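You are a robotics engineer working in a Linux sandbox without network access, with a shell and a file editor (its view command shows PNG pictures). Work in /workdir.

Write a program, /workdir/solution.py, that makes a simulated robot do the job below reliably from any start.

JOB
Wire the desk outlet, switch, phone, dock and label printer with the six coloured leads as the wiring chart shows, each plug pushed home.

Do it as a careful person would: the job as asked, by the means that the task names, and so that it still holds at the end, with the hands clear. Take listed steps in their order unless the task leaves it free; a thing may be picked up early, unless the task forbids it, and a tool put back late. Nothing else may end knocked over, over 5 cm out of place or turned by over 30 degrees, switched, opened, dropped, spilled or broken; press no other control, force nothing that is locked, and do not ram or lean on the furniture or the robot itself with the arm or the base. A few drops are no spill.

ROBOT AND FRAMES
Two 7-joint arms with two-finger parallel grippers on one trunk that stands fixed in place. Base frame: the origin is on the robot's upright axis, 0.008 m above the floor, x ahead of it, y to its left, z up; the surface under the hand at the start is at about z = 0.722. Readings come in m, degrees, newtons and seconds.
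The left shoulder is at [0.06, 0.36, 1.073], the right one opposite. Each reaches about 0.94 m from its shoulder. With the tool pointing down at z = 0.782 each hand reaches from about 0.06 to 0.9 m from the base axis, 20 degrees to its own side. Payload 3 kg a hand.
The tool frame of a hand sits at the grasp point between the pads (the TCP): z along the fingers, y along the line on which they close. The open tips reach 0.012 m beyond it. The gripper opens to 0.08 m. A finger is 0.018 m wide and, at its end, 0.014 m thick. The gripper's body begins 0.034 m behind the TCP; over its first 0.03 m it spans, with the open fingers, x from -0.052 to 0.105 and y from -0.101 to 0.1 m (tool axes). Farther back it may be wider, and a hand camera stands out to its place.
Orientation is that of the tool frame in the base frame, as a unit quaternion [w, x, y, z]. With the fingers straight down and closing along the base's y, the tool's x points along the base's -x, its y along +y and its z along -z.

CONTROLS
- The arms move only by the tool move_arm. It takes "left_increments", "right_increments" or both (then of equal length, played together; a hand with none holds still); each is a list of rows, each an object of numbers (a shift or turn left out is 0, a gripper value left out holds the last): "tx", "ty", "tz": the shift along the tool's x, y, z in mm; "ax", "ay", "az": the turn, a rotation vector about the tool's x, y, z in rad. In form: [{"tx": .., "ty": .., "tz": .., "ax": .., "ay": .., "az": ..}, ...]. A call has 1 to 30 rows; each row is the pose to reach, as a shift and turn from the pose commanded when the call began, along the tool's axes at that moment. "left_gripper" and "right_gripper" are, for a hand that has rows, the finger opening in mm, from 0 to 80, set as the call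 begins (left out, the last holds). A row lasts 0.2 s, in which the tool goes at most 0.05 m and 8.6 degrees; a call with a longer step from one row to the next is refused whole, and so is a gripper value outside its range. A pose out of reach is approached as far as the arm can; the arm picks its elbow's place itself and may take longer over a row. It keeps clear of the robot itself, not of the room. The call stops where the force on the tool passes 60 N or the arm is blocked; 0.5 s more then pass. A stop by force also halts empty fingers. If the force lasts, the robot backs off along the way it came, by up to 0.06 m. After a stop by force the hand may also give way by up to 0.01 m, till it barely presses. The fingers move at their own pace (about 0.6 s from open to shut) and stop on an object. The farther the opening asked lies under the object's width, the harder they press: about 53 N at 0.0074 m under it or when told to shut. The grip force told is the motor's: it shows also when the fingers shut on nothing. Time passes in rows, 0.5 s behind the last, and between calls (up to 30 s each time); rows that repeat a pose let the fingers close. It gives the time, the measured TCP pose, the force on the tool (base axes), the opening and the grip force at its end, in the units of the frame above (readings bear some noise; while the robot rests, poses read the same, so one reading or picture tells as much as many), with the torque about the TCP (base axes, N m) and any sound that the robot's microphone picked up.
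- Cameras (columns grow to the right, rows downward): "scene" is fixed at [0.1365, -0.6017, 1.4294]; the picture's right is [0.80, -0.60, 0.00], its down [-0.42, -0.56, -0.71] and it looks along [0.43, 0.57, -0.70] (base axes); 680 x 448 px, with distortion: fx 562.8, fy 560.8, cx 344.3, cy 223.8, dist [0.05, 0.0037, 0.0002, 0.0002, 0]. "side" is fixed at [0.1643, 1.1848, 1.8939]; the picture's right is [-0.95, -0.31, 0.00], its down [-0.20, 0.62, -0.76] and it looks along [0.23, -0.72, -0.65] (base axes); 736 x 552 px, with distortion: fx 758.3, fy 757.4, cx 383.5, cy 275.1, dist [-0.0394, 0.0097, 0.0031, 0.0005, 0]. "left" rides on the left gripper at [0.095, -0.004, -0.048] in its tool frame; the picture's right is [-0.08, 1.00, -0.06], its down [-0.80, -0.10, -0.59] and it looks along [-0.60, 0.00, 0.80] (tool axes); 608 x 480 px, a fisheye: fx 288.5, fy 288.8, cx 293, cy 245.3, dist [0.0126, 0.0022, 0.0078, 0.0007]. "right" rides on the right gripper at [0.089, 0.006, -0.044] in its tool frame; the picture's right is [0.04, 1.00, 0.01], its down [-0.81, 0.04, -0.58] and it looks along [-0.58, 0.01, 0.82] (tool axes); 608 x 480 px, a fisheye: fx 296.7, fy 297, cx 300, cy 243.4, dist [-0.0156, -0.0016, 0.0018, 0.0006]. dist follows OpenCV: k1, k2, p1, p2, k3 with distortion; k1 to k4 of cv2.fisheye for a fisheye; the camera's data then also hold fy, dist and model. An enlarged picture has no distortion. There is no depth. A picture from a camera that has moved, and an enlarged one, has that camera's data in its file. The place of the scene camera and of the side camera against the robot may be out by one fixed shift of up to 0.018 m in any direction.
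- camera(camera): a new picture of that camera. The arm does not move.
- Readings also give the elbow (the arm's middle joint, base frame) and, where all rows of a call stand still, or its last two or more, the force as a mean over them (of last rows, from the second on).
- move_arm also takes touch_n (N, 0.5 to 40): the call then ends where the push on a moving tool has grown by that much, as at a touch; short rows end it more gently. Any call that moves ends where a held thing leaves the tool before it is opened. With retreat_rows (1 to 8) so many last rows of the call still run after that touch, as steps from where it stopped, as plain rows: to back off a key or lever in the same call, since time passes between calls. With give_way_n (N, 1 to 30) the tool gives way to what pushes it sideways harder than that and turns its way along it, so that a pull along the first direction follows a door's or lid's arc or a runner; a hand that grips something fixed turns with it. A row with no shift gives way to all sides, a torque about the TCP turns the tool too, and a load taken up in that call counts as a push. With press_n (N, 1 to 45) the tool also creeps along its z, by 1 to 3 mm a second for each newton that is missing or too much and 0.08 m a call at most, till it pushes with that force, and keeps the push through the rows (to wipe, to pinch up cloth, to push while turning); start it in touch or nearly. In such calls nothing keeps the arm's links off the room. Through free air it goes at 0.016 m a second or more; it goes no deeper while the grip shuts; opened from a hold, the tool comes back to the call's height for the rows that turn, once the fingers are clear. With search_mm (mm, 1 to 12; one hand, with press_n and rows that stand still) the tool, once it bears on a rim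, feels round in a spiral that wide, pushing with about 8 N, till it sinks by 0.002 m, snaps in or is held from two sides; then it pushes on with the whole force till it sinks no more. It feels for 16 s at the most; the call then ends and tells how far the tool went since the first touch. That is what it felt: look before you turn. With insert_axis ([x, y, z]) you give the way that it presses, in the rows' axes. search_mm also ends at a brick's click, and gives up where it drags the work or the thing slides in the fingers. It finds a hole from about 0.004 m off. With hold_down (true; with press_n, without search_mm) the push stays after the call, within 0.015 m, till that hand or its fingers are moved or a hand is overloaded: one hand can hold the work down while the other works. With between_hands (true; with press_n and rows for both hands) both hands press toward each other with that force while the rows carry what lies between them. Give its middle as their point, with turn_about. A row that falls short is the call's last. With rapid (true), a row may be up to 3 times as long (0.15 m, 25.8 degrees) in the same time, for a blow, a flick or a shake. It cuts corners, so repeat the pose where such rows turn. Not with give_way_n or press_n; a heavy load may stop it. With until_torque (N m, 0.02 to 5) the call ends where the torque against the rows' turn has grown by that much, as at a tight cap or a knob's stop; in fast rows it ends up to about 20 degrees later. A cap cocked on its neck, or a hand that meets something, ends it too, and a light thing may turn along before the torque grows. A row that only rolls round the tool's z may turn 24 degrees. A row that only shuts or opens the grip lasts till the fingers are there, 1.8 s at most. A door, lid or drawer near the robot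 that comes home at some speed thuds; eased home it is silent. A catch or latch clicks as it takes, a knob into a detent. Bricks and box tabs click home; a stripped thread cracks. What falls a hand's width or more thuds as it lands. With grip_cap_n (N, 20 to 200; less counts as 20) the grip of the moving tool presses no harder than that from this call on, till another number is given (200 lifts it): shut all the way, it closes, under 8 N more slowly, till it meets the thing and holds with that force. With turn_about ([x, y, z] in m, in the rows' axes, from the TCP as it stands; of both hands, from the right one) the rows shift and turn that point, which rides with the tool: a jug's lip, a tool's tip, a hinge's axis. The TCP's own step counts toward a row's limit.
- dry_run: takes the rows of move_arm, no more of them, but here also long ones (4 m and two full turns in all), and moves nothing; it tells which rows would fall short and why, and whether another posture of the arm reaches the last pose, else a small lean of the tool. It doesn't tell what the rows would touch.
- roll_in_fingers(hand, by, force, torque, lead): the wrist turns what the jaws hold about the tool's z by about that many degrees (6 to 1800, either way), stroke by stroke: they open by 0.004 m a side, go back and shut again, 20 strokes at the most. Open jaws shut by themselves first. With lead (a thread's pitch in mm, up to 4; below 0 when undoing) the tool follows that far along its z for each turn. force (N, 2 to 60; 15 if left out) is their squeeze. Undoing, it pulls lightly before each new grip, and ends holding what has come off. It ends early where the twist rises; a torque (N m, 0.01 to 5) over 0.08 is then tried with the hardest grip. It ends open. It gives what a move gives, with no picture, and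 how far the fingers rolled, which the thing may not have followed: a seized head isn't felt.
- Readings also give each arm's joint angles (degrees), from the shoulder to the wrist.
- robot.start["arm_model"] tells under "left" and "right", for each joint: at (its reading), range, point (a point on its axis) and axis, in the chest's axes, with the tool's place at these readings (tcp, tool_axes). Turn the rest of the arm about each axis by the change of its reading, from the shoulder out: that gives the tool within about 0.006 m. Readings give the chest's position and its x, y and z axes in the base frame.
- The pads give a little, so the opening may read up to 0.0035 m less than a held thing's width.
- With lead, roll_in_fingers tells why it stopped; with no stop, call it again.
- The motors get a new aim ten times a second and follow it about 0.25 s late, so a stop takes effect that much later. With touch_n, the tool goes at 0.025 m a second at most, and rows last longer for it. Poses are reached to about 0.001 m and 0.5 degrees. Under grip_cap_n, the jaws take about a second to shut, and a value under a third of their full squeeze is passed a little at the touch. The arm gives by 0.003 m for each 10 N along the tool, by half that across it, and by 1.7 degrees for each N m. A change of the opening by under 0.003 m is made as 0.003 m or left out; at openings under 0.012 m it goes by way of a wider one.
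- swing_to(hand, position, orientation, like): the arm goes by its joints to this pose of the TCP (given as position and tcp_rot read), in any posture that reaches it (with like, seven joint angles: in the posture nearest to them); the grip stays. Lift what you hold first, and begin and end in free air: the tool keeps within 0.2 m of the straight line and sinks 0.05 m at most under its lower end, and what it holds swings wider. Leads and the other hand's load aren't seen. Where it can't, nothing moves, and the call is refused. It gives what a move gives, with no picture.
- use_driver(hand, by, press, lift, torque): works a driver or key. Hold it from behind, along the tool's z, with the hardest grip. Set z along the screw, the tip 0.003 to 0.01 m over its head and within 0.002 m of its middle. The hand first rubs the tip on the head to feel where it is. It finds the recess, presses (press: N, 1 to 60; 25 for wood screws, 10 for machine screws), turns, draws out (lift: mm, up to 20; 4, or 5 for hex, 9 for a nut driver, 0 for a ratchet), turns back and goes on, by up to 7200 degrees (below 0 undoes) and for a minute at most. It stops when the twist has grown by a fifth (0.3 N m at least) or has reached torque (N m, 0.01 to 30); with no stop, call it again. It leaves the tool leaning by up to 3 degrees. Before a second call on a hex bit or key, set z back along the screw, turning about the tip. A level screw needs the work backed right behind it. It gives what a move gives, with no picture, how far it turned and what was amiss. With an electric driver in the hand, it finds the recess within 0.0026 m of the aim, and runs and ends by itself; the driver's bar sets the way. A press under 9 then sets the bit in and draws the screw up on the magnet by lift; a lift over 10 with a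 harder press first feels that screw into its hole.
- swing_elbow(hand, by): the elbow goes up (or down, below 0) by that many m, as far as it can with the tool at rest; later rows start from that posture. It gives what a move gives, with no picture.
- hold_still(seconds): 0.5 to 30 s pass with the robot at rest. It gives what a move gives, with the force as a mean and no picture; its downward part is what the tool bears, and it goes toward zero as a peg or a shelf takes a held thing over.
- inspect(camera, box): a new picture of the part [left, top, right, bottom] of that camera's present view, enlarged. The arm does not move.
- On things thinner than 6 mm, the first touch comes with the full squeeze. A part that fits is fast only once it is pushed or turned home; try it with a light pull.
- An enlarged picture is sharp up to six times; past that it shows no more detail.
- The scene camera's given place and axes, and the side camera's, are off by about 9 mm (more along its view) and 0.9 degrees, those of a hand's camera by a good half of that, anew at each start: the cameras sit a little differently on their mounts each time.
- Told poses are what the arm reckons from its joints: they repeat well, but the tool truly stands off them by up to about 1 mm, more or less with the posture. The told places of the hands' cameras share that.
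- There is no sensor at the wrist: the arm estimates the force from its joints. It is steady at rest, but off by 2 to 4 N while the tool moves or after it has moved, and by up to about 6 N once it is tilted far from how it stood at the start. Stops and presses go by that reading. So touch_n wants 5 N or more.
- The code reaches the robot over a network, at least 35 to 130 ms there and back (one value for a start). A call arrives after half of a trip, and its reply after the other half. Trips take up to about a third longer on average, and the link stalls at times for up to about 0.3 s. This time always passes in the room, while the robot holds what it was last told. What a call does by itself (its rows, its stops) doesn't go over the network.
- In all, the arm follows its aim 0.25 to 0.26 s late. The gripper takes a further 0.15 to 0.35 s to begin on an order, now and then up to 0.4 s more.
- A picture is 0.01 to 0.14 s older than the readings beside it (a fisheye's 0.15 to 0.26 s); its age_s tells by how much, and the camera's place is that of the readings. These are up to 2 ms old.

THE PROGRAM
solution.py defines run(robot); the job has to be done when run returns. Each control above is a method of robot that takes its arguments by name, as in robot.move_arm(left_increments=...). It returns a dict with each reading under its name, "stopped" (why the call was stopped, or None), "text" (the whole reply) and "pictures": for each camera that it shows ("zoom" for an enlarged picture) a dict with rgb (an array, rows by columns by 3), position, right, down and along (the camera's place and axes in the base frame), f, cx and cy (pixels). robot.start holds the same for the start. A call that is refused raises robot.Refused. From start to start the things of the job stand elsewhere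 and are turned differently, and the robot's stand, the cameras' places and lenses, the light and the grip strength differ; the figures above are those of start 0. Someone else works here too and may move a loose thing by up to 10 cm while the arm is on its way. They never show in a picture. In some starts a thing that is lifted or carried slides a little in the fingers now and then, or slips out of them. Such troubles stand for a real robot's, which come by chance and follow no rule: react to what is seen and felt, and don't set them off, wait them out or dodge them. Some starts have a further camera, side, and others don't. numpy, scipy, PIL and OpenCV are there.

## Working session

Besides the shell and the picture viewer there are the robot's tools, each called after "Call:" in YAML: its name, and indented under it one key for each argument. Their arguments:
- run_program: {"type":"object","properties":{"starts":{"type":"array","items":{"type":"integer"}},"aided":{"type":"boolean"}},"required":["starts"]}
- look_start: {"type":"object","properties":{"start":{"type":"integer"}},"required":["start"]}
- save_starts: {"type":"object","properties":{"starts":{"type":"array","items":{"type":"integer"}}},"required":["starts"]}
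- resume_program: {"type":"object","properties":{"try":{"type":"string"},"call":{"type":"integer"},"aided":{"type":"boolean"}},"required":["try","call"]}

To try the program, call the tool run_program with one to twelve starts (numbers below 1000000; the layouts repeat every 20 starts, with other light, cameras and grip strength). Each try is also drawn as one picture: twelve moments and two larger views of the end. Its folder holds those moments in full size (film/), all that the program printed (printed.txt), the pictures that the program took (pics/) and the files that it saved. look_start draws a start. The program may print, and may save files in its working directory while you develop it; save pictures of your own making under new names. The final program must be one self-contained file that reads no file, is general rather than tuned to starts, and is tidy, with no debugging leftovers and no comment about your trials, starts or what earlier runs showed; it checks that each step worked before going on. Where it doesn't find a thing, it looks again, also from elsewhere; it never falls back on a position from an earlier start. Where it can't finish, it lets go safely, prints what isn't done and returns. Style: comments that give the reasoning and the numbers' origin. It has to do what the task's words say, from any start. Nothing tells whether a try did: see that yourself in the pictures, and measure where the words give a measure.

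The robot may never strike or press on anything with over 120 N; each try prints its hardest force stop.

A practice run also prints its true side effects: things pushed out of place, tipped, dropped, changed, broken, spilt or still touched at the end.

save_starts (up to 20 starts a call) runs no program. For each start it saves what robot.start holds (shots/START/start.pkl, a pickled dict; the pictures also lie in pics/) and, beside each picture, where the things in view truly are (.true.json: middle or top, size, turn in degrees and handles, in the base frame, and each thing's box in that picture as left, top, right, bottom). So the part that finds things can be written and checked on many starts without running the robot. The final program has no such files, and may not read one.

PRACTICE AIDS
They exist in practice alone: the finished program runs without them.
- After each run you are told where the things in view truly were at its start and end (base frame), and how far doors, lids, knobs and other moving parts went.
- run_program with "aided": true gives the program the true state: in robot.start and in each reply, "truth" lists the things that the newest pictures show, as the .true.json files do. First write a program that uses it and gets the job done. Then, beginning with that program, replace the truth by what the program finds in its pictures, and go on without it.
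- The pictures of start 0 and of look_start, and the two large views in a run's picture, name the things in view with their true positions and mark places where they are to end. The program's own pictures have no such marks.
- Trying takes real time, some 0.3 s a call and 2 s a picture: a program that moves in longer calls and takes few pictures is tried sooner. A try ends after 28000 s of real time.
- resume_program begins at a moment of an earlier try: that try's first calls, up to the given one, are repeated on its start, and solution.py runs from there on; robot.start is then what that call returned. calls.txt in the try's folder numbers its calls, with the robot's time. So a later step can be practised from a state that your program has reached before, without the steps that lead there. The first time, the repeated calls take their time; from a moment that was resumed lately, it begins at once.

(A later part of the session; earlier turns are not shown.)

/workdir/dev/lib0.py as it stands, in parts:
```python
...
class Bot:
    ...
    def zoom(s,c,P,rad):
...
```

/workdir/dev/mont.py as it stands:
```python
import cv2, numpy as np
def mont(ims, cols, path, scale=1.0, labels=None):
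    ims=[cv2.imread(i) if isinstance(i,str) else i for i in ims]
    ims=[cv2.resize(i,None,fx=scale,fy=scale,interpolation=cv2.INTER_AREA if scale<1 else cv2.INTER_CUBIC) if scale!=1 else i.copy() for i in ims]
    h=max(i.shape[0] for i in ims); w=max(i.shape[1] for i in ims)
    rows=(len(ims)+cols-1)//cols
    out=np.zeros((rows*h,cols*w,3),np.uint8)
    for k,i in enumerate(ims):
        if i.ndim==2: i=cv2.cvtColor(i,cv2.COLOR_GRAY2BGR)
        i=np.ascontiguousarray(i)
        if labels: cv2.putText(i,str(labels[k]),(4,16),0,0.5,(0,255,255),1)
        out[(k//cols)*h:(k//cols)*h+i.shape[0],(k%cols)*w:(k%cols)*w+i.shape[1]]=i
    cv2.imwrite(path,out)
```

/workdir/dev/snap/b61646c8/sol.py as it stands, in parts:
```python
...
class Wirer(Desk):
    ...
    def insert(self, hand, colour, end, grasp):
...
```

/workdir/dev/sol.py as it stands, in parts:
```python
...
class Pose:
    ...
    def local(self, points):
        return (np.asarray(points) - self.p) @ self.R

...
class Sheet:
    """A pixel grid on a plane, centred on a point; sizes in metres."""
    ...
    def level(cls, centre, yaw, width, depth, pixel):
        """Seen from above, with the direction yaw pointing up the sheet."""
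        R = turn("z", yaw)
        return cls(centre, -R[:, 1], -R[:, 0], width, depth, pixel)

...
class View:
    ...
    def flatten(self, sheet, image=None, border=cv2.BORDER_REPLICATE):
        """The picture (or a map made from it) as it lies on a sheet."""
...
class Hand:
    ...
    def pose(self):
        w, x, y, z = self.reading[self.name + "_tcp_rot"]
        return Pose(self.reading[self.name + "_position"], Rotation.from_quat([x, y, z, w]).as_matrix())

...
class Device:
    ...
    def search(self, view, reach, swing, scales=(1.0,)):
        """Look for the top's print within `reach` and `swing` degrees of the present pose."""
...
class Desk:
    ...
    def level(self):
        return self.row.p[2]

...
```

Call:
resume_program:
  try: "012_start18"
  call: 576

```text
start 18: the program ran to its end; ended at 1160 s after 1 calls; force stops 0; side effects: hd blue lead b is still touched; picture: runs/016_start18/film.png
truly, at the start (base frame, m): yellow lead middle [0.438, 0.252, 0.737]; yellow plug middle [0.54, 0.298, 0.741], turned -72.0 degrees; yellow plug middle [0.55, 0.232, 0.741], turned -98.0 degrees; black lead middle [0.332, 0.363, 0.737]; black plug middle [0.435, 0.373, 0.74], turned -106.0 degrees; black plug middle [0.443, 0.326, 0.74], turned -97.0 degrees; blue lead middle [0.436, -0.102, 0.737]; blue plug middle [0.477, -0.009, 0.741], turned -49.0 degrees; blue plug middle [0.566, -0.066, 0.741], turned -65.0 degrees; green lead middle [0.418, 0.117, 0.737]; green plug middle [0.516, 0.183, 0.74], turned -58.0 degrees; green plug middle [0.533, 0.09, 0.74], turned -91.0 degrees; red lead middle [0.424, -0.309, 0.737]; red plug middle [0.472, -0.221, 0.741], turned -54.0 degrees; red plug middle [0.539, -0.253, 0.741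], turned -53.0 degrees; white lead middle [0.414, -0.217, 0.737]
truly, at the end (base frame, m): yellow lead middle [0.465, 0.281, 0.748]; yellow plug middle [0.56, 0.379, 0.763], turned -85.0 degrees; yellow plug middle [0.573, 0.203, 0.763], turned -86.0 degrees; black lead middle [0.459, 0.284, 0.75]; black plug middle [0.561, 0.336, 0.764], turned -86.0 degrees; black plug middle [0.568, 0.246, 0.763], turned -86.0 degrees; blue lead middle [0.436, 0.112, 0.743]; blue plug middle [0.577, 0.16, 0.763], turned -86.0 degrees; blue plug middle [0.451, -0.038, 0.741], turned -157.0 degrees; green lead middle [0.49, -0.054, 0.75]; green plug middle [0.59, 0.027, 0.763], turned -85.0 degrees; green plug middle [0.599, -0.131, 0.763], turned -86.0 degrees; red lead middle [0.428, -0.309, 0.737]; red plug middle [0.478, -0.217, 0.741], turned -52.0 degrees; red plug middle [0.539, -0.254, 0.741], turned -48.0 degrees; white lead middle [0.497, -0.22, 0.752]
0.0214
```

```bash
cd /workdir && python3 - <<'E' 2>&1 | tail
import sys,glob; sys.path.insert(0,'/workdir/dev')
from mont import mont; import cv2
from rec import *; from fits import get
ims=[cv2.resize(cv2.imread(sorted(glob.glob(f'runs/{r}/pics/*zoom.png'))[-1])[::-1,::-1],(420,420)) for r in('015_start12','016_start18')]
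for r,k in (('012_start14',143),('012_start18',117)):
    d=get(r,k); w=d['desk']; v=min(d['views'],key=lambda v:w.row.local(v.pose.p)[1])
    ims.append(np.clip(v.flatten(sol.Sheet.level(w.row([-0.08,-0.34,0.007]),w.row.yaw,0.21,0.21,0.0005))[...,::-1]*1.3,0,255).astype(np.uint8))
mont(ims,4,'v/a.png')
E
```

```text
(no output)
```

View /workdir/v/a.png

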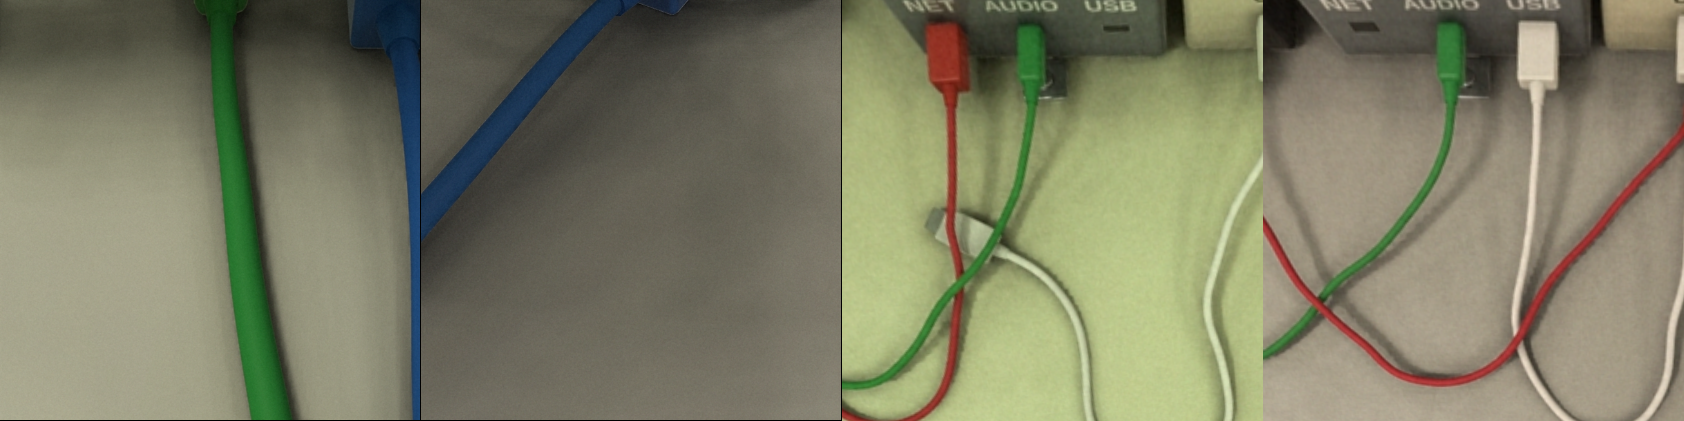

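```bash
cd /workdir && cat > dev/bias.py <<'E'
import glob,re,numpy as np,collections,sys
np.set_printoptions(precision=1,suppress=True,linewidth=170)
R=collections.defaultdict(list); num=lambda l:[float(x) for x in re.findall(r'-?\d+\.\d+',l)]
for f in sorted(glob.glob('/workdir/runs/%s/log.txt'%sys.argv[1])):
    for l in open(f):
        w=l.split()
        if w[1]=='CHOSE': c=w[2]; c='net' if c in('red','blue','yellow') else c; fit=None; P=[]; m=[np.nan]*3; S=0; port=w[4][0]
        if w[1]=='plan': lean=re.findall(r'lean (\S+)',l)
        if w[1]=='fits': fit=num(l)
        if w[1]=='mouth': m=num(l)
        if w[1]=='push': P.append(num(l))
        if w[1]=='search': S=1
        if w[1]=='measure' and 'fit' in dir() and fit and len(P)>1:
            o=num(re.search(r' %s \S+ \[[^\]]*\]'%port,l)[0])
            R[c].append([S,float(lean[0]),*fit[2:4],fit[8],fit[10],fit[12],*m[1:],*P[0][:3],*P[-1][:3],*o[1:]]); fit=None
print('S lean | snug y z | wide x z pitch | mouth y z | first xyz | last xyz | measured xyz')
for c,r in R.items():
    r=np.array(r); print(c,len(r),np.nanmedian(r,0))
    if len(sys.argv)>2:
        for x in r[r[:,0]>0]: print('    ',x)
E
python3 dev/bias.py '012_*' 1 2>&1 | tail -30
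```

```text
S lean | snug y z | wide x z pitch | mouth y z | first xyz | last xyz | measured xyz
net 29 [ 0.   8.   0.   0.5  0.5  0.2 -0.4  0.1  0.6 -5.   0.   0.3  0.   0.1  0.4  0.   0.   0.5]
     [  1.    8.    0.4   0.6  -0.5   0.9   0.4   0.3   1.2 -10.1  -0.2   0.2   0.8   0.6   0.9  -0.1  -0.1   0.9]
     [  1.    8.    0.5  -0.   -0.1  -0.   -0.2   0.4   1.3 -11.    0.8   0.8  -0.6   0.5   1.6  -0.4   0.1   1.6]
     [  1.    8.   -0.7   0.2   0.8   0.   -0.9  -0.    0.7 -11.7  -0.2   0.3  -1.   -0.4   1.1  -0.   -0.2   0.9]
black 10 [ 1.   8.  -0.2  0.5 -0.3  0.8  0.8  0.1  0.6 -6.2 -0.2 -0.1 -0.6  0.1  0.7 -0.2  0.1  0.6]
     [ 1.  15.   0.3  0.2 -1.9  0.7  1.5  0.1  0.5 -6.2  0.   0.2 -0.4 -0.1  0.6 -0.6 -0.1  0.6]
     [ 1.   8.  -0.2  0.5  0.1  0.5  0.9  0.1  0.8 -6.7 -0.1 -0.2 -0.1  0.4  0.8 -0.4  0.4  0.5]
     [ 1.   0.   0.3  1.1  3.6  0.9  1.2  0.5  0.5 -8.1  0.4 -0.3 -1.1  1.4  1.3 -0.5  1.   0.4]
     [ 1.   8.   0.6  0.5 -1.5  1.2  1.   0.1  0.8 -8.3 -0.3 -0.  -0.6  0.5  1.5  0.2  0.   0.6]
     [ 1.   8.  -0.4  0.3 -0.1  0.5  0.6  0.   0.8 -6.7 -0.3  0.2 -0.8  0.1  0.9 -0.4  0.3  0.6]
     [ 1.   8.  -0.8  0.5  3.1 -0.8 -2.3  0.1  0.5 -6.1 -0.3  0.2 -0.7 -0.1  1.6 -0.4 -0.   1. ]
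white 9 [ 1.  22.   0.2  0.  -1.8 -0.1 -1.3  0.   0.  -7.7  0.   0.4 -1.5  0.   1.3 -0.5 -0.2  1.1]
     [  1.   22.   -0.4   1.3   0.2  -0.4  -8.6  -0.1  -0.4 -12.1   0.6   0.1  -3.9  -1.    2.   -0.6  -1.1   0. ]
     [  1.   15.    0.4   0.2  -0.5   0.2  -2.2   0.1   0.6 -10.1  -0.3   0.1  -1.5   0.9   1.8  -0.7   0.3   1.8]
     [ 1.  22.   0.7  1.2 -2.4 -0.2  8.1 -0.   0.9 -7.7  0.7  1.  -1.5 -0.6  0.9 -0.4 -0.4  0.1]
     [ 1.  22.   0.2  0.  -1.9  0.  -1.1 -0.3  0.4 -9.4  0.6  0.2 -0.7  0.3  1.  -0.5 -0.1  1.5]
     [ 1.  22.  -0.5 -0.5 -2.1 -0.  -1.1  0.4 -0.3 -6.8 -0.2  0.5 -3.7 -3.2  2.  -1.2 -0.7  1.4]
     [ 1.  15.  -0.3  0.5 -1.8  0.9 -1.1  0.  -0.  -9.9  0.   1.1 -3.6 -0.2  2.4 -1.9 -0.   2.1]
green 9 [ 0.   8.   0.   0.4  2.3 -0.4 -1.7  0.1  0.4 -5.3 -0.1  0.4 -0.1 -0.2  0.4  0.   0.2  1. ]
```

```bash
cd /workdir && ls && wc -l src/*.py && cat src/a_base.py
```

```text
dev
pics
runs
shots
solution.py
src
start0
v
  279 src/a_base.py
  216 src/b_devices.py
   42 src/c_chart.py
  265 src/d_plugs.py
  138 src/g_grasp.py
  147 src/m_survey.py
  414 src/n_wiring.py
 1501 total
"""Wire the desk devices with the six leads as the chart shows."""
import itertools
from collections import namedtuple
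from functools import lru_cache

import cv2
import numpy as np
from PIL import Image, ImageDraw, ImageFont
from scipy import ndimage
from scipy.optimize import least_squares
from scipy.spatial import ConvexHull, cKDTree
from scipy.spatial.transform import Rotation

MM = 0.001
UP = np.array([0.0, 0.0, 1.0])


class Stuck(Exception):
    """A step that the rest depends on could not be done."""


# ------------------------------------------------------------------ geometry

def turn(axis, degrees):
    return Rotation.from_euler(axis, degrees, degrees=True).as_matrix()


def rotvec(matrix):
    return Rotation.from_matrix(matrix).as_rotvec()


def matrix_of(vector):
    return Rotation.from_rotvec(vector).as_matrix()


def norm(vectors):
    return np.linalg.norm(vectors, axis=-1)


def unit(vectors):
    return vectors / (norm(vectors)[..., None] + 1e-12)


def heading(vector):
    return float(np.degrees(np.arctan2(vector[1], vector[0])))


def wrap(degrees):
    return (degrees + 180) % 360 - 180


class Pose:
    """A frame: origin p, and its axes as the columns of R."""

    def __init__(self, p=(0, 0, 0), R=np.eye(3)):
        self.p, self.R = np.array(p, float), np.array(R, float)

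    def __call__(self, points):
        return np.asarray(points) @ self.R.T + self.p

    def __matmul__(self, other):
        return Pose(self(other.p), self.R @ other.R)

    def local(self, points):
        return (np.asarray(points) - self.p) @ self.R

    def inverse(self):
        return Pose(-self.p @ self.R, self.R.T)

    def shifted(self, by):
        return Pose(self.p + by, self.R)

    def nudged(self, twist):
        """Shifted by twist[:3] and turned by twist[3:], both in its own axes."""
        return self @ Pose(twist[:3], matrix_of(twist[3:6]))

    def twist_to(self, other):
        return np.r_[self.local(other.p), rotvec(self.R.T @ other.R)]

    @property
    def ahead(self):
        return self.R[:, 0]

    @property
    def yaw(self):
        return heading(self.ahead)


def nearest_on(path, pose):
    """The pose on a path that is nearest to this one, a radian counting as 0.1 m."""
    weights, spots = np.repeat([1, 0.1], 3), []
    for start, end in zip(path, path[1:]):
        way, off = start.twist_to(end) * weights, start.twist_to(pose) * weights
        spots.append(start.nudged(way / weights * np.clip(way @ off / (way @ way + 1e-12), 0, 1)))
    return min(spots, key=lambda spot: norm(spot.twist_to(pose) * weights))


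def tool_axes(yaw, lean=0.0, roll=0.0):
    """Fingers down, camera looking along yaw; with lean they point ahead."""
    return turn("z", yaw) @ turn("x", roll) @ turn("y", -lean) @ np.diag([-1.0, 1.0, -1.0])


# ------------------------------------------------------------------ pictures

class Sheet:
    """A pixel grid on a plane, centred on a point; sizes in metres."""

    def __init__(self, centre, right, down, width, height, pixel):
        self.centre, self.pixel = np.array(centre, float), pixel
        self.axes = np.array([right, down], float)
        self.shape = (int(height / pixel) | 1, int(width / pixel) | 1)
        self.middle = np.array([self.shape[1] // 2, self.shape[0] // 2])

    @classmethod
    def level(cls, centre, yaw, width, depth, pixel):
        """Seen from above, with the direction yaw pointing up the sheet."""
        R = turn("z", yaw)
        return cls(centre, -R[:, 1], -R[:, 0], width, depth, pixel)

    def point(self, uv):
        return self.centre + (np.asarray(uv) - self.middle) * self.pixel @ self.axes

    def uv(self, points):
        return (np.asarray(points) - self.centre) @ self.axes.T / self.pixel + self.middle

    def points(self):
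        return self.point(np.dstack(np.indices(self.shape)[::-1]))


class View:
    """A picture with its camera; fix is the calibrated error of the mount."""

    def __init__(self, shot, fix=np.zeros(6)):
        self.shot, self.rgb = shot, np.ascontiguousarray(shot["rgb"])
        u, _, vt = np.linalg.svd(np.array([shot["right"], shot["down"], shot["along"]]).T)
        self.told = Pose(shot["position"], u @ vt)
        self.pose = self.told.nudged(fix)
        self.focal = np.array([shot["f"], shot.get("fy", shot["f"])])
        self.centre = np.array([shot["cx"], shot["cy"]])

    def project(self, points):
        q = self.pose.local(points)
        if self.shot.get("model") == "fisheye":
            off = norm(q[..., :2]) + 1e-12
            angle = np.arctan2(off, q[..., 2])
            gain = angle * np.polyval(np.r_[self.shot["dist"][::-1], 1], angle ** 2) / off
        else:
            gain = 1 / np.maximum(q[..., 2], 1e-6)
        return self.centre + self.focal * q[..., :2] * gain[..., None]

    def rays(self, uv):
        """Directions of pixels; only asked of enlarged pictures, which have no distortion."""
        xy = (np.asarray(uv) - self.centre) / self.focal
        return unit(np.concatenate([xy, np.ones_like(xy[..., :1])], -1)) @ self.pose.R.T

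    def shows(self, points, margin=0):
        uv = self.project(points)
        return np.all((uv >= margin) & (uv <= np.array(self.rgb.shape[1::-1]) - 1 - margin), -1)

    def pixel_at(self, point):
        """Size in metres that a pixel has at this point."""
        return self.pose.local(point)[2] / self.focal[0]

    def flatten(self, sheet, image=None, border=cv2.BORDER_REPLICATE):
        """The picture (or a map made from it) as it lies on a sheet."""
        image = (self.rgb if image is None else image).astype(np.float32)
        shrink = sheet.pixel / max(self.pixel_at(sheet.centre), 1e-4)
        if shrink > 1.3:
            image = cv2.GaussianBlur(image, (0, 0), 0.4 * shrink)
        uv = self.project(sheet.points()).astype(np.float32)
        return cv2.remap(image, uv[..., 0], uv[..., 1], cv2.INTER_LINEAR, borderMode=border)


def blur(image, sigma):
    return cv2.GaussianBlur(image, (0, 0), sigma)


def peak_of(scores):
    """Best score of a map and its place (u, v), to a fraction of a pixel."""
    _, best, _, (u, v) = cv2.minMaxLoc(scores)
    place = np.array([u, v], float)
    for k, (line, i) in enumerate(((scores[v], u), (scores[:, u], v))):
        if 0 < i < len(line) - 1:
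            place[k] += 0.5 * (line[i - 1] - line[i + 1]) / (line[i - 1] - 2 * best + line[i + 1] - 1e-9)
    return best, place


# ------------------------------------------------------------------ the arms

# The finger tips meet a surface with the TCP this far from it.
TIPS = 12.5 * MM


class Hand:
    """One arm, moved by poses in the base frame, and its camera."""

    def __init__(self, robot, name, reading):
        self.robot, self.name, self.reading = robot, name, reading
        self.side = 1 if name == "left" else -1
        self.shoulder = np.array([0.06, 0.36 * self.side, 1.073])
        self.aim, self.aim_samples = self.pose, 1
        self.fix = np.zeros(6)
        self.lens = self.glance()
        self.mount = self.pose.inverse() @ self.lens.told
        self.snaps = 0

    @property
    def pose(self):
        w, x, y, z = self.reading[self.name + "_tcp_rot"]
        return Pose(self.reading[self.name + "_position"], Rotation.from_quat([x, y, z, w]).as_matrix())

    @property
    def force(self):
        return np.array(self.reading[self.name + "_ft_force"])

    @property
    def opening(self):
        return self.reading[self.name + "_opening"]

    def move(self, *goals, step=0.04, rest=0, grip=None, loaded=False, **options):
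        """Go through the goals in rows of `step`; False if stopped or short of reach.

        `loaded` says that the tool may end up pressing on something."""
        path, last = [], self.aim
        for goal in goals:
            twist = last.twist_to(goal)
            degrees_per_row = min(7.5, 2 + 200 * step)
            rows = int(np.ceil(max(norm(twist[:3]) / step, np.degrees(norm(twist[3:])) / degrees_per_row, 1)))
            path += [last.nudged(twist * (k + 1) / rows) for k in range(rows)]
            last = goal
        path += [last] * rest
        if grip is not None:
            options[self.name + "_gripper"] = float(grip / MM)
        # 22 rows of 7.5 degrees keep the rotation vectors of a call under half a turn.
        return all(self._play(path[k:k + 22], options, loaded) for k in range(0, len(path), 22))

    def _play(self, path, options, loaded):
        twists = [self.aim.twist_to(pose) / [MM, MM, MM, 1, 1, 1] for pose in path]
        rows = [dict(zip(("tx", "ty", "tz", "ax", "ay", "az"), map(float, twist))) for twist in twists]
        self.reading = self.robot.move_arm(**{self.name + "_increments": rows}, **options)
        text = self.reading["text"]
        self.snaps += any(line.startswith("heard") and "snap" in line for line in text.splitlines())
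        miss = path[-1].twist_to(self.pose)
        if "on the row's line" in text:
            self.aim, self.aim_samples = nearest_on([self.aim, *path], self.pose), 1
            return False
        if self.reading["stopped"] or "out of reach" in text:
            self.aim, self.aim_samples = self.pose, 0
            return False
        self.aim = path[-1]
        if not loaded:
            # Rows count from the commanded pose, which isn't told. Joint friction scatters the
            # readings round it by half a millimetre, so their running mean recovers it.
            self.aim_samples = 1 if norm(miss[:3]) > 3 * MM else min(self.aim_samples + 1, 12)
            self.aim = self.aim.nudged(miss / self.aim_samples)
        return True

    def glance(self):
        return View(self.robot.camera(camera=self.name)["pictures"][self.name], self.fix)

    def look(self, point, radius):
        """An enlarged picture of a ball round the point."""
        self.lens.pose = (self.pose @ self.mount).nudged(self.fix)
        size = np.array(self.lens.rgb.shape[1::-1])
        half = min(self.lens.focal[0] * np.arctan2(radius, norm(point - self.lens.pose.p)), size.min() / 2)
        middle = np.clip(self.lens.project(point), half, size - half)
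        box = [int(round(edge)) for edge in np.r_[middle - half, middle + half]]
        return View(self.robot.inspect(camera=self.name, box=box)["pictures"]["zoom"], self.fix)

    def stretch(self, pose):
        """Shoulder to wrist, 0.72 m at most; the wrist lies 0.21 m up the tool and 0.088 m off its axis."""
        x, y, z = pose.local(self.shoulder)
        return np.hypot(z + 0.21, np.hypot(x, y) - 0.088)

    def viewpoint(self, point, distance, yaw, elevation, lean, roll=0.0):
        """The tool pose that has the camera look at a point from so far and so steeply."""
        R = tool_axes(yaw, lean, roll)
        sight = (turn("z", yaw) @ turn("y", elevation))[:, 0]
        return Pose(point - distance * sight - R @ self.mount.p, R)
```

```bash
cd /workdir && cat src/b_devices.py src/c_chart.py
```

```text
# ------------------------------------------------------------------ the devices

# All sizes are in mm at scale 1, measured in calibrated close views; the scale of the kit at
# hand is measured anew. A device's frame stands on the desk under the middle of its front,
# x into the device, y to the left. `place` is where along the row to begin looking for it.
Model = namedtuple("Model", "width depth height ink loose place pitch ports")
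MODELS = {
    "OUTLET": Model(94, 75, 63.0, -1, False, 155, 42, (("DATA", "net"), ("POWER", "power"))),
    "SWITCH": Model(130, 84, 55.4, 1, False, 0, 42, (("POWER", "power"), ("UPLINK", "net"), ("PHONE", "net"))),
    "PHONE": Model(140, 104, 58.0, 1, True, -180, 44, (("NET", "net"), ("AUDIO", "audio"), ("PC", "net"))),
    "DOCK": Model(122, 74, 55.4, 1, False, -335, 40, (("NET", "net"), ("AUDIO", "audio"), ("USB", "usb"))),
    "PRINTER": Model(84, 104, 80.4, -1, True, -465, 0, (("USB", "usb"),)),
}
SOCKET_HEIGHT = 28.0
# Bounds (x, x, y, y, z, z) of the phone's handset, the printer's lid and the other devices' screw tabs.
EXTRAS = {"PHONE": (62, 106, -82, 82, 0, 92), "PRINTER": (40, 104, -36, 36, 0, 101)}
SCREW_TAB = (-20, 0, -10, 10, 0, 3)
# The rail runs this far behind the fronts of the screwed-down devices.
RAIL = 107.0
MOUTHS = {"net": (12.5, 8.9), "usb": (12.8, 5.3), "power": (6.3, 6.3), "audio": (4.3, 4.3)}
# Width and height of the printed words. The names of the ports stand 10.1 mm behind the top's
# front edge and again, a little smaller, 17.3 mm over their sockets; titles stand 26.4 mm behind it.
TITLES = {"OUTLET": (63.8, 11.2), "SWITCH": (65.5, 12.2), "PHONE": (58.7, 12.1), "DOCK": (48.8, 12.1),
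          "PRINTER": (57.2, 9.2)}
ON_TOP = {"DATA": (30.4, 8.2), "POWER": (32.0, 6.4), "UPLINK": (32.3, 6.45), "PHONE": (32.4, 6.95),
          "NET": (23.3, 8.4), "AUDIO": (32.6, 7.55), "PC": (15.1, 8.5), "USB": (23.6, 8.45)}
ON_FRONT = {**ON_TOP, "DATA": (28.8, 7.85), "NET": (22.0, 8.0), "PC": (14.3, 8.1), "USB": (22.3, 8.0)}


def draw_word(word, width, height):
    """The word in a bold grotesque like that of the print, stretched to a size in pixels."""
    page = Image.new("L", (110 * len(word), 140))
    pen, font, x = ImageDraw.Draw(page), ImageFont.load_default(100), 10
    for letter in word:
        pen.text((x, 10), letter, fill=255, font=font, stroke_width=3)
        x += font.getlength(letter) + 4
    glyphs = np.asarray(page.crop(page.getbbox()), np.float32) / 255
    return cv2.resize(glyphs, (width, height), interpolation=cv2.INTER_AREA)


class Print:
    """Words and socket mouths on a flat face, drawn for matching; u runs right, v down, in mm."""

    FINE = 0.1

    def __init__(self, words, ink, mouths=()):
        boxes = np.array([box for _, *box in [*words, *mouths]])
        low = (boxes[:, :2] - boxes[:, 2:] / 2).min(0) - 4
        high = (boxes[:, :2] + boxes[:, 2:] / 2).max(0) + 4
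        self.middle, self.size = (low + high) / 2, high - low
        self.low = low
        v, u = np.indices((self.size[::-1] / self.FINE).astype(int)) * self.FINE + low[::-1, None, None]
        self.drawing = np.zeros(u.shape, np.float32)
        self.marks = []
        for word, *box in words:
            left, top = np.rint((np.array(box[:2]) - np.array(box[2:]) / 2 - low) / self.FINE + 0.5).astype(int)
            width, height = np.rint(np.array(box[2:]) / self.FINE).astype(int)
            self.drawing[top:top + height, left:left + width] = ink * draw_word(word, width, height)
            # Long words count as two marks, so that a single title also fixes the turn.
            halves = (-0.25, 0.25) if box[2] > 45 else (0,)
            self.marks += [(box[0] + k * box[2], box[1], box[2] / len(halves) + 3, box[3] + 3) for k in halves]
        for kind, x, y, width, height in mouths:
            outside = (np.hypot(u - x, v - y) - width / 2 if width == height
                       else np.maximum(abs(u - x) - width / 2, abs(v - y) - height / 2))
            # A mouth is dark with a 0.6 mm grey rim, which stands out only from a dark case.
            self.drawing[outside < 0.6] = 1.0 if ink > 0 else -0.3
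            self.drawing[outside < 0] = -0.3 if ink > 0 else -1.0
            self.marks.append((x, y, width + 4, height + 4))
        self.marks = np.array(self.marks)

    def template(self, box, pixel, angle=0.0):
        """The part (u, v, width, height) with pixels of so many mm, turned by an angle."""
        width, height = int(box[2] / pixel) | 1, int(box[3] / pixel) | 1
        linear = turn("z", angle)[:2, :2] * pixel / self.FINE
        offset = (np.array(box[:2]) - self.low) / self.FINE - linear @ [width // 2, height // 2]
        return cv2.warpAffine(self._softened(round(pixel, 1)), np.c_[linear, offset], (width, height),
                              flags=cv2.INTER_LINEAR | cv2.WARP_INVERSE_MAP)

    @lru_cache(maxsize=None)
    def _softened(self, pixel):
        return blur(self.drawing, 0.7 * pixel / self.FINE)


def contrast(view, sheet):
    """Brightness on a sheet relative to its surroundings, which takes shadows and glare out."""
    light = np.log(view.flatten(sheet).mean(2) + 15)
    return blur(light, 0.6) - blur(light, 4 * MM / sheet.pixel)


def search_print(view, sheet, face, angles, scales):
    """Where on a sheet a print fits best: score, point of its middle, angle, scale."""
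    seen, best = contrast(view, sheet), (-1.0,)
    for angle, scale in itertools.product(angles, scales):
        reach = np.abs(turn("z", angle)[:2, :2]) @ face.size
        drawn = face.template([*face.middle, *reach], sheet.pixel / MM / scale, angle)
        drawn -= blur(drawn, 4 * MM / sheet.pixel)
        # The turned print fills only part of its box: the rest mustn't count against it.
        inside = cv2.dilate((abs(drawn) > 0.1).astype(np.float32), np.ones((3, 3)))
        drawn = (drawn - drawn[inside > 0].mean()) * inside
        energy = cv2.matchTemplate(seen * seen, inside, cv2.TM_CCORR) + inside.sum() * 0.03 ** 2
        score, corner = peak_of(cv2.matchTemplate(seen, drawn, cv2.TM_CCORR) / np.sqrt(energy * (drawn ** 2).sum()))
        if score > best[0]:
            best = (score, sheet.point(corner + np.array(drawn.shape[::-1]) // 2), angle, scale)
    return best


def match_marks(view, face, plane, scale, slack):
    """Pixels of those marks of a print that show within `slack` of where they should, by index.

    `plane` is the print's frame: x right, y down."""
    sheet = Sheet(plane(np.r_[face.middle, 0] * scale * MM), plane.R[:, 0], plane.R[:, 1],
                  *(face.size * scale * MM + 2 * slack), 0.2 * MM)
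    seen, found, room = contrast(view, sheet), {}, int(slack / sheet.pixel)
    for index, mark in enumerate(face.marks):
        drawn = face.template(mark, sheet.pixel / MM / scale)
        half = np.array(drawn.shape[::-1]) // 2
        middle = np.rint(sheet.uv(plane(np.r_[mark[:2], 0] * scale * MM))).astype(int)
        (left, top), (right, bottom) = middle - half - room, middle + half + room + 1
        score, place = peak_of(cv2.matchTemplate(seen[top:bottom, left:right], drawn, cv2.TM_CCOEFF_NORMED))
        point = sheet.point(middle + place - room)
        if score > 0.6 and abs(place - room).max() < room and view.shows(point, 10):
            found[index] = view.project(point)
    return found


class Device:
    def __init__(self, name):
        self.name, self.model = name, MODELS[name]
        self.pose, self.scale, self.seen_by, self.backed_at = None, 1.0, None, None
        ports = self.model.ports
        self.across = [(k - (len(ports) - 1) / 2) * self.model.pitch for k in range(len(ports))]
        self.top = Print([(name, 0, -26.4, *TITLES[name])]
                         + [(port, u, -10.1, *ON_TOP[port]) for (port, _), u in zip(ports, self.across)],
                         self.model.ink)
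        self.front = Print([(port, u, -17.3, *ON_FRONT[port]) for (port, _), u in zip(ports, self.across)],
                           self.model.ink,
                           [(kind, u, 0, *MOUTHS[kind]) for (_, kind), u in zip(ports, self.across)])

    def at(self, x, y, z):
        """A point given in the device's frame, in mm at scale 1."""
        return self.pose(np.array([x, y, z]) * self.scale * MM)

    def plane(self, face):
        if face is self.top:
            return Pose(self.at(0, 0, self.model.height), self.pose.R @ [[0, -1, 0], [-1, 0, 0], [0, 0, -1]])
        return Pose(self.at(0, 0, SOCKET_HEIGHT), self.pose.R @ [[0, 0, 1], [-1, 0, 0], [0, -1, 0]])

    def mark_points(self, face):
        return self.plane(face)(np.c_[face.marks[:, :2], np.zeros(len(face.marks))] * self.scale * MM)

    @property
    def label(self):
        return self.plane(self.top)(np.r_[self.top.middle, 0] * self.scale * MM)

    def socket(self, index):
        return Pose(self.at(0, -self.across[index], SOCKET_HEIGHT), self.pose.R)

    def search(self, view, reach, swing, scales=(1.0,)):
        """Look for the top's print within `reach` and `swing` degrees of the present pose."""
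        before = self.pose
        for pixel, angles in ((0.9 * MM, np.arange(-swing, swing + 1, 3.0)), (0.4 * MM, np.arange(-2, 2.1, 0.5))):
            sheet = Sheet.level(self.label, self.pose.yaw, 0.15 + 2 * reach, 0.13 + 2 * reach, pixel)
            score, point, angle, scale = search_print(view, sheet, self.top, angles, self.scale * np.array(scales))
            self.pose = Pose(self.pose.p, turn("z", angle) @ self.pose.R)
            self.pose = self.pose.shifted(point - self.label)
            reach, scales = 0.0, (scale / self.scale,)
        # The right print scores 0.7 and more, other words and clutter under 0.45.
        if score < 0.52:
            self.pose = before
        return score >= 0.52

    def sight(self, view, face, slack=3 * MM):
        return view, face, match_marks(view, face, self.plane(face), self.scale, slack)

    def fit(self, sightings, free="xyzt"):
        """Adjust x, y, z, turn and scale, as far as named, to sighted marks; gives the misfit."""
        sightings = [s for s in sightings if s[2]]
        if sum(len(marks) for _, _, marks in sightings) < (len(free) + 2) // 2:
            return np.inf
        pose, scale = self.pose, self.scale

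        def misses(values):
            x, y, z, t, s = (dict(zip(free, values)).get(key, 0.0) for key in "xyzts")
            self.pose, self.scale = pose.nudged(np.array([x * MM, y * MM, z * MM, 0, 0, t / 100])), scale + s / 100
            return np.concatenate([np.cross(self.mark_points(face)[list(marks)] - view.pose.p,
                                            view.rays(list(marks.values()))) for view, face, marks in sightings])

        best = least_squares(lambda values: misses(values).ravel() / MM, np.zeros(len(free)),
                             loss="soft_l1", f_scale=0.3)
        return float(np.median(norm(misses(best.x))))


def fit_mount(sightings, height=None):
    """The error of a hand camera's mount that makes all rays to each mark meet, and their miss.

    Pictures fix the error along the fingers poorly; a height of the marks, felt by touch, does it well."""
    marks = sorted({index for _, _, found in sightings for index in found})
    marks = [index for index in marks if sum(index in found for _, _, found in sightings) >= 4]
    seen = np.array([[index in found for index in marks] for _, _, found in sightings])
    rays = np.array([view.rays([found.get(index, view.centre) for index in marks]) @ view.pose.R
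                     for view, _, found in sightings])

    def misses(fix):
        cameras = [view.told.nudged(fix) for view, _, _ in sightings]
        along = np.array([ray @ camera.R.T for ray, camera in zip(rays, cameras)])
        origins = np.array([camera.p for camera in cameras])
        across = (np.eye(3) - along[..., None] * along[..., None, :]) * seen[..., None, None]
        points = np.linalg.solve(across.sum(0), np.einsum("kjab,kb->ja", across, origins)[..., None])[..., 0]
        if height is not None:
            points[:, 2] = height
        return np.einsum("kjab,kjb->kja", across, points - origins[:, None])[seen]

    best = least_squares(lambda fix: misses(fix).ravel() / MM, np.zeros(6), x_scale=0.01, loss="soft_l1", f_scale=0.4)
    return best.x, float(np.median(norm(misses(best.x))))


# ------------------------------------------------------------------ the chart

LEADS = {"yellow": "net", "blue": "net", "red": "net", "green": "audio", "black": "power", "white": "usb"}
HUES = {"red": 0, "yellow": 48, "green": 135, "blue": 218}
# The chart leans back 25 degrees behind the row. In mm on it: the boxes of its five titles, and
# the twelve terminals from left to right, whose lines run down from 54 to 69 mm under the titles.
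CHART_TITLES = (("OUTLET", -234.0, 0, 68.0, 12.5), ("SWITCH", -119.7, 0, 96.6, 18.0), ("PHONE", 7.0, 0, 89.8, 18.4),
                ("DOCK", 128.6, 0, 73.8, 18.4), ("PRINTER", 228.6, 0, 61.2, 10.0))
CHART_TERMINALS = (-249.0, -217.0, -151.4, -118.9, -86.4, -27.7, 6.3, 40.3, 97.1, 128.1, 159.2, 228.1)


def hue_and_saturation(rgb):
    """Of a float picture that has been divided by the colour of something white or grey."""
    hsv = cv2.cvtColor(np.asarray(rgb, np.float32), cv2.COLOR_RGB2HSV)
    return hsv[..., 0], hsv[..., 1]


def read_chart(view, plane):
    """The two (device, port index) pairs of each colour, or None if the reading makes no sense."""
    titles = Print(CHART_TITLES, -1)
    sheet = Sheet(plane.p, plane.R[:, 0], plane.R[:, 1], 0.75, 0.22, MM)
    score, middle, angle, size = search_print(view, sheet, titles, np.arange(-2, 2.1, 0.5),
                                              np.arange(0.96, 1.09, 0.008))
    if score < 0.4:
        return None
    axes = plane.R @ turn("z", -angle)
    ports = [(name, index, kind) for name, model in MODELS.items() for index, (_, kind) in enumerate(model.ports)]
    wiring = {colour: [] for colour in LEADS}
    for u, (name, index, kind) in zip(CHART_TERMINALS, ports):
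        centre = middle + axes[:, :2] @ ([u, 61.5] - titles.middle) * size * MM
        across = np.median(view.flatten(Sheet(centre, axes[:, 0], axes[:, 1], 24 * MM, 12 * MM, 0.5 * MM)), 0)
        line = across[22:27].mean(0) / np.median(np.r_[across[:10], across[-10:]], 0)
        hue, saturation = (value[0, 0] for value in hue_and_saturation([[line]]))
        if saturation > 0.3 and np.ptp(line) > 0.12:
            colour = min(HUES, key=lambda c: abs(wrap(hue - HUES[c])))
        else:
            colour = "white" if line.mean() > 0.6 else "black"
        if LEADS[colour] == kind:
            wiring[colour].append((name, index))
    return wiring if all(len(ends) == 2 for ends in wiring.values()) else None
```

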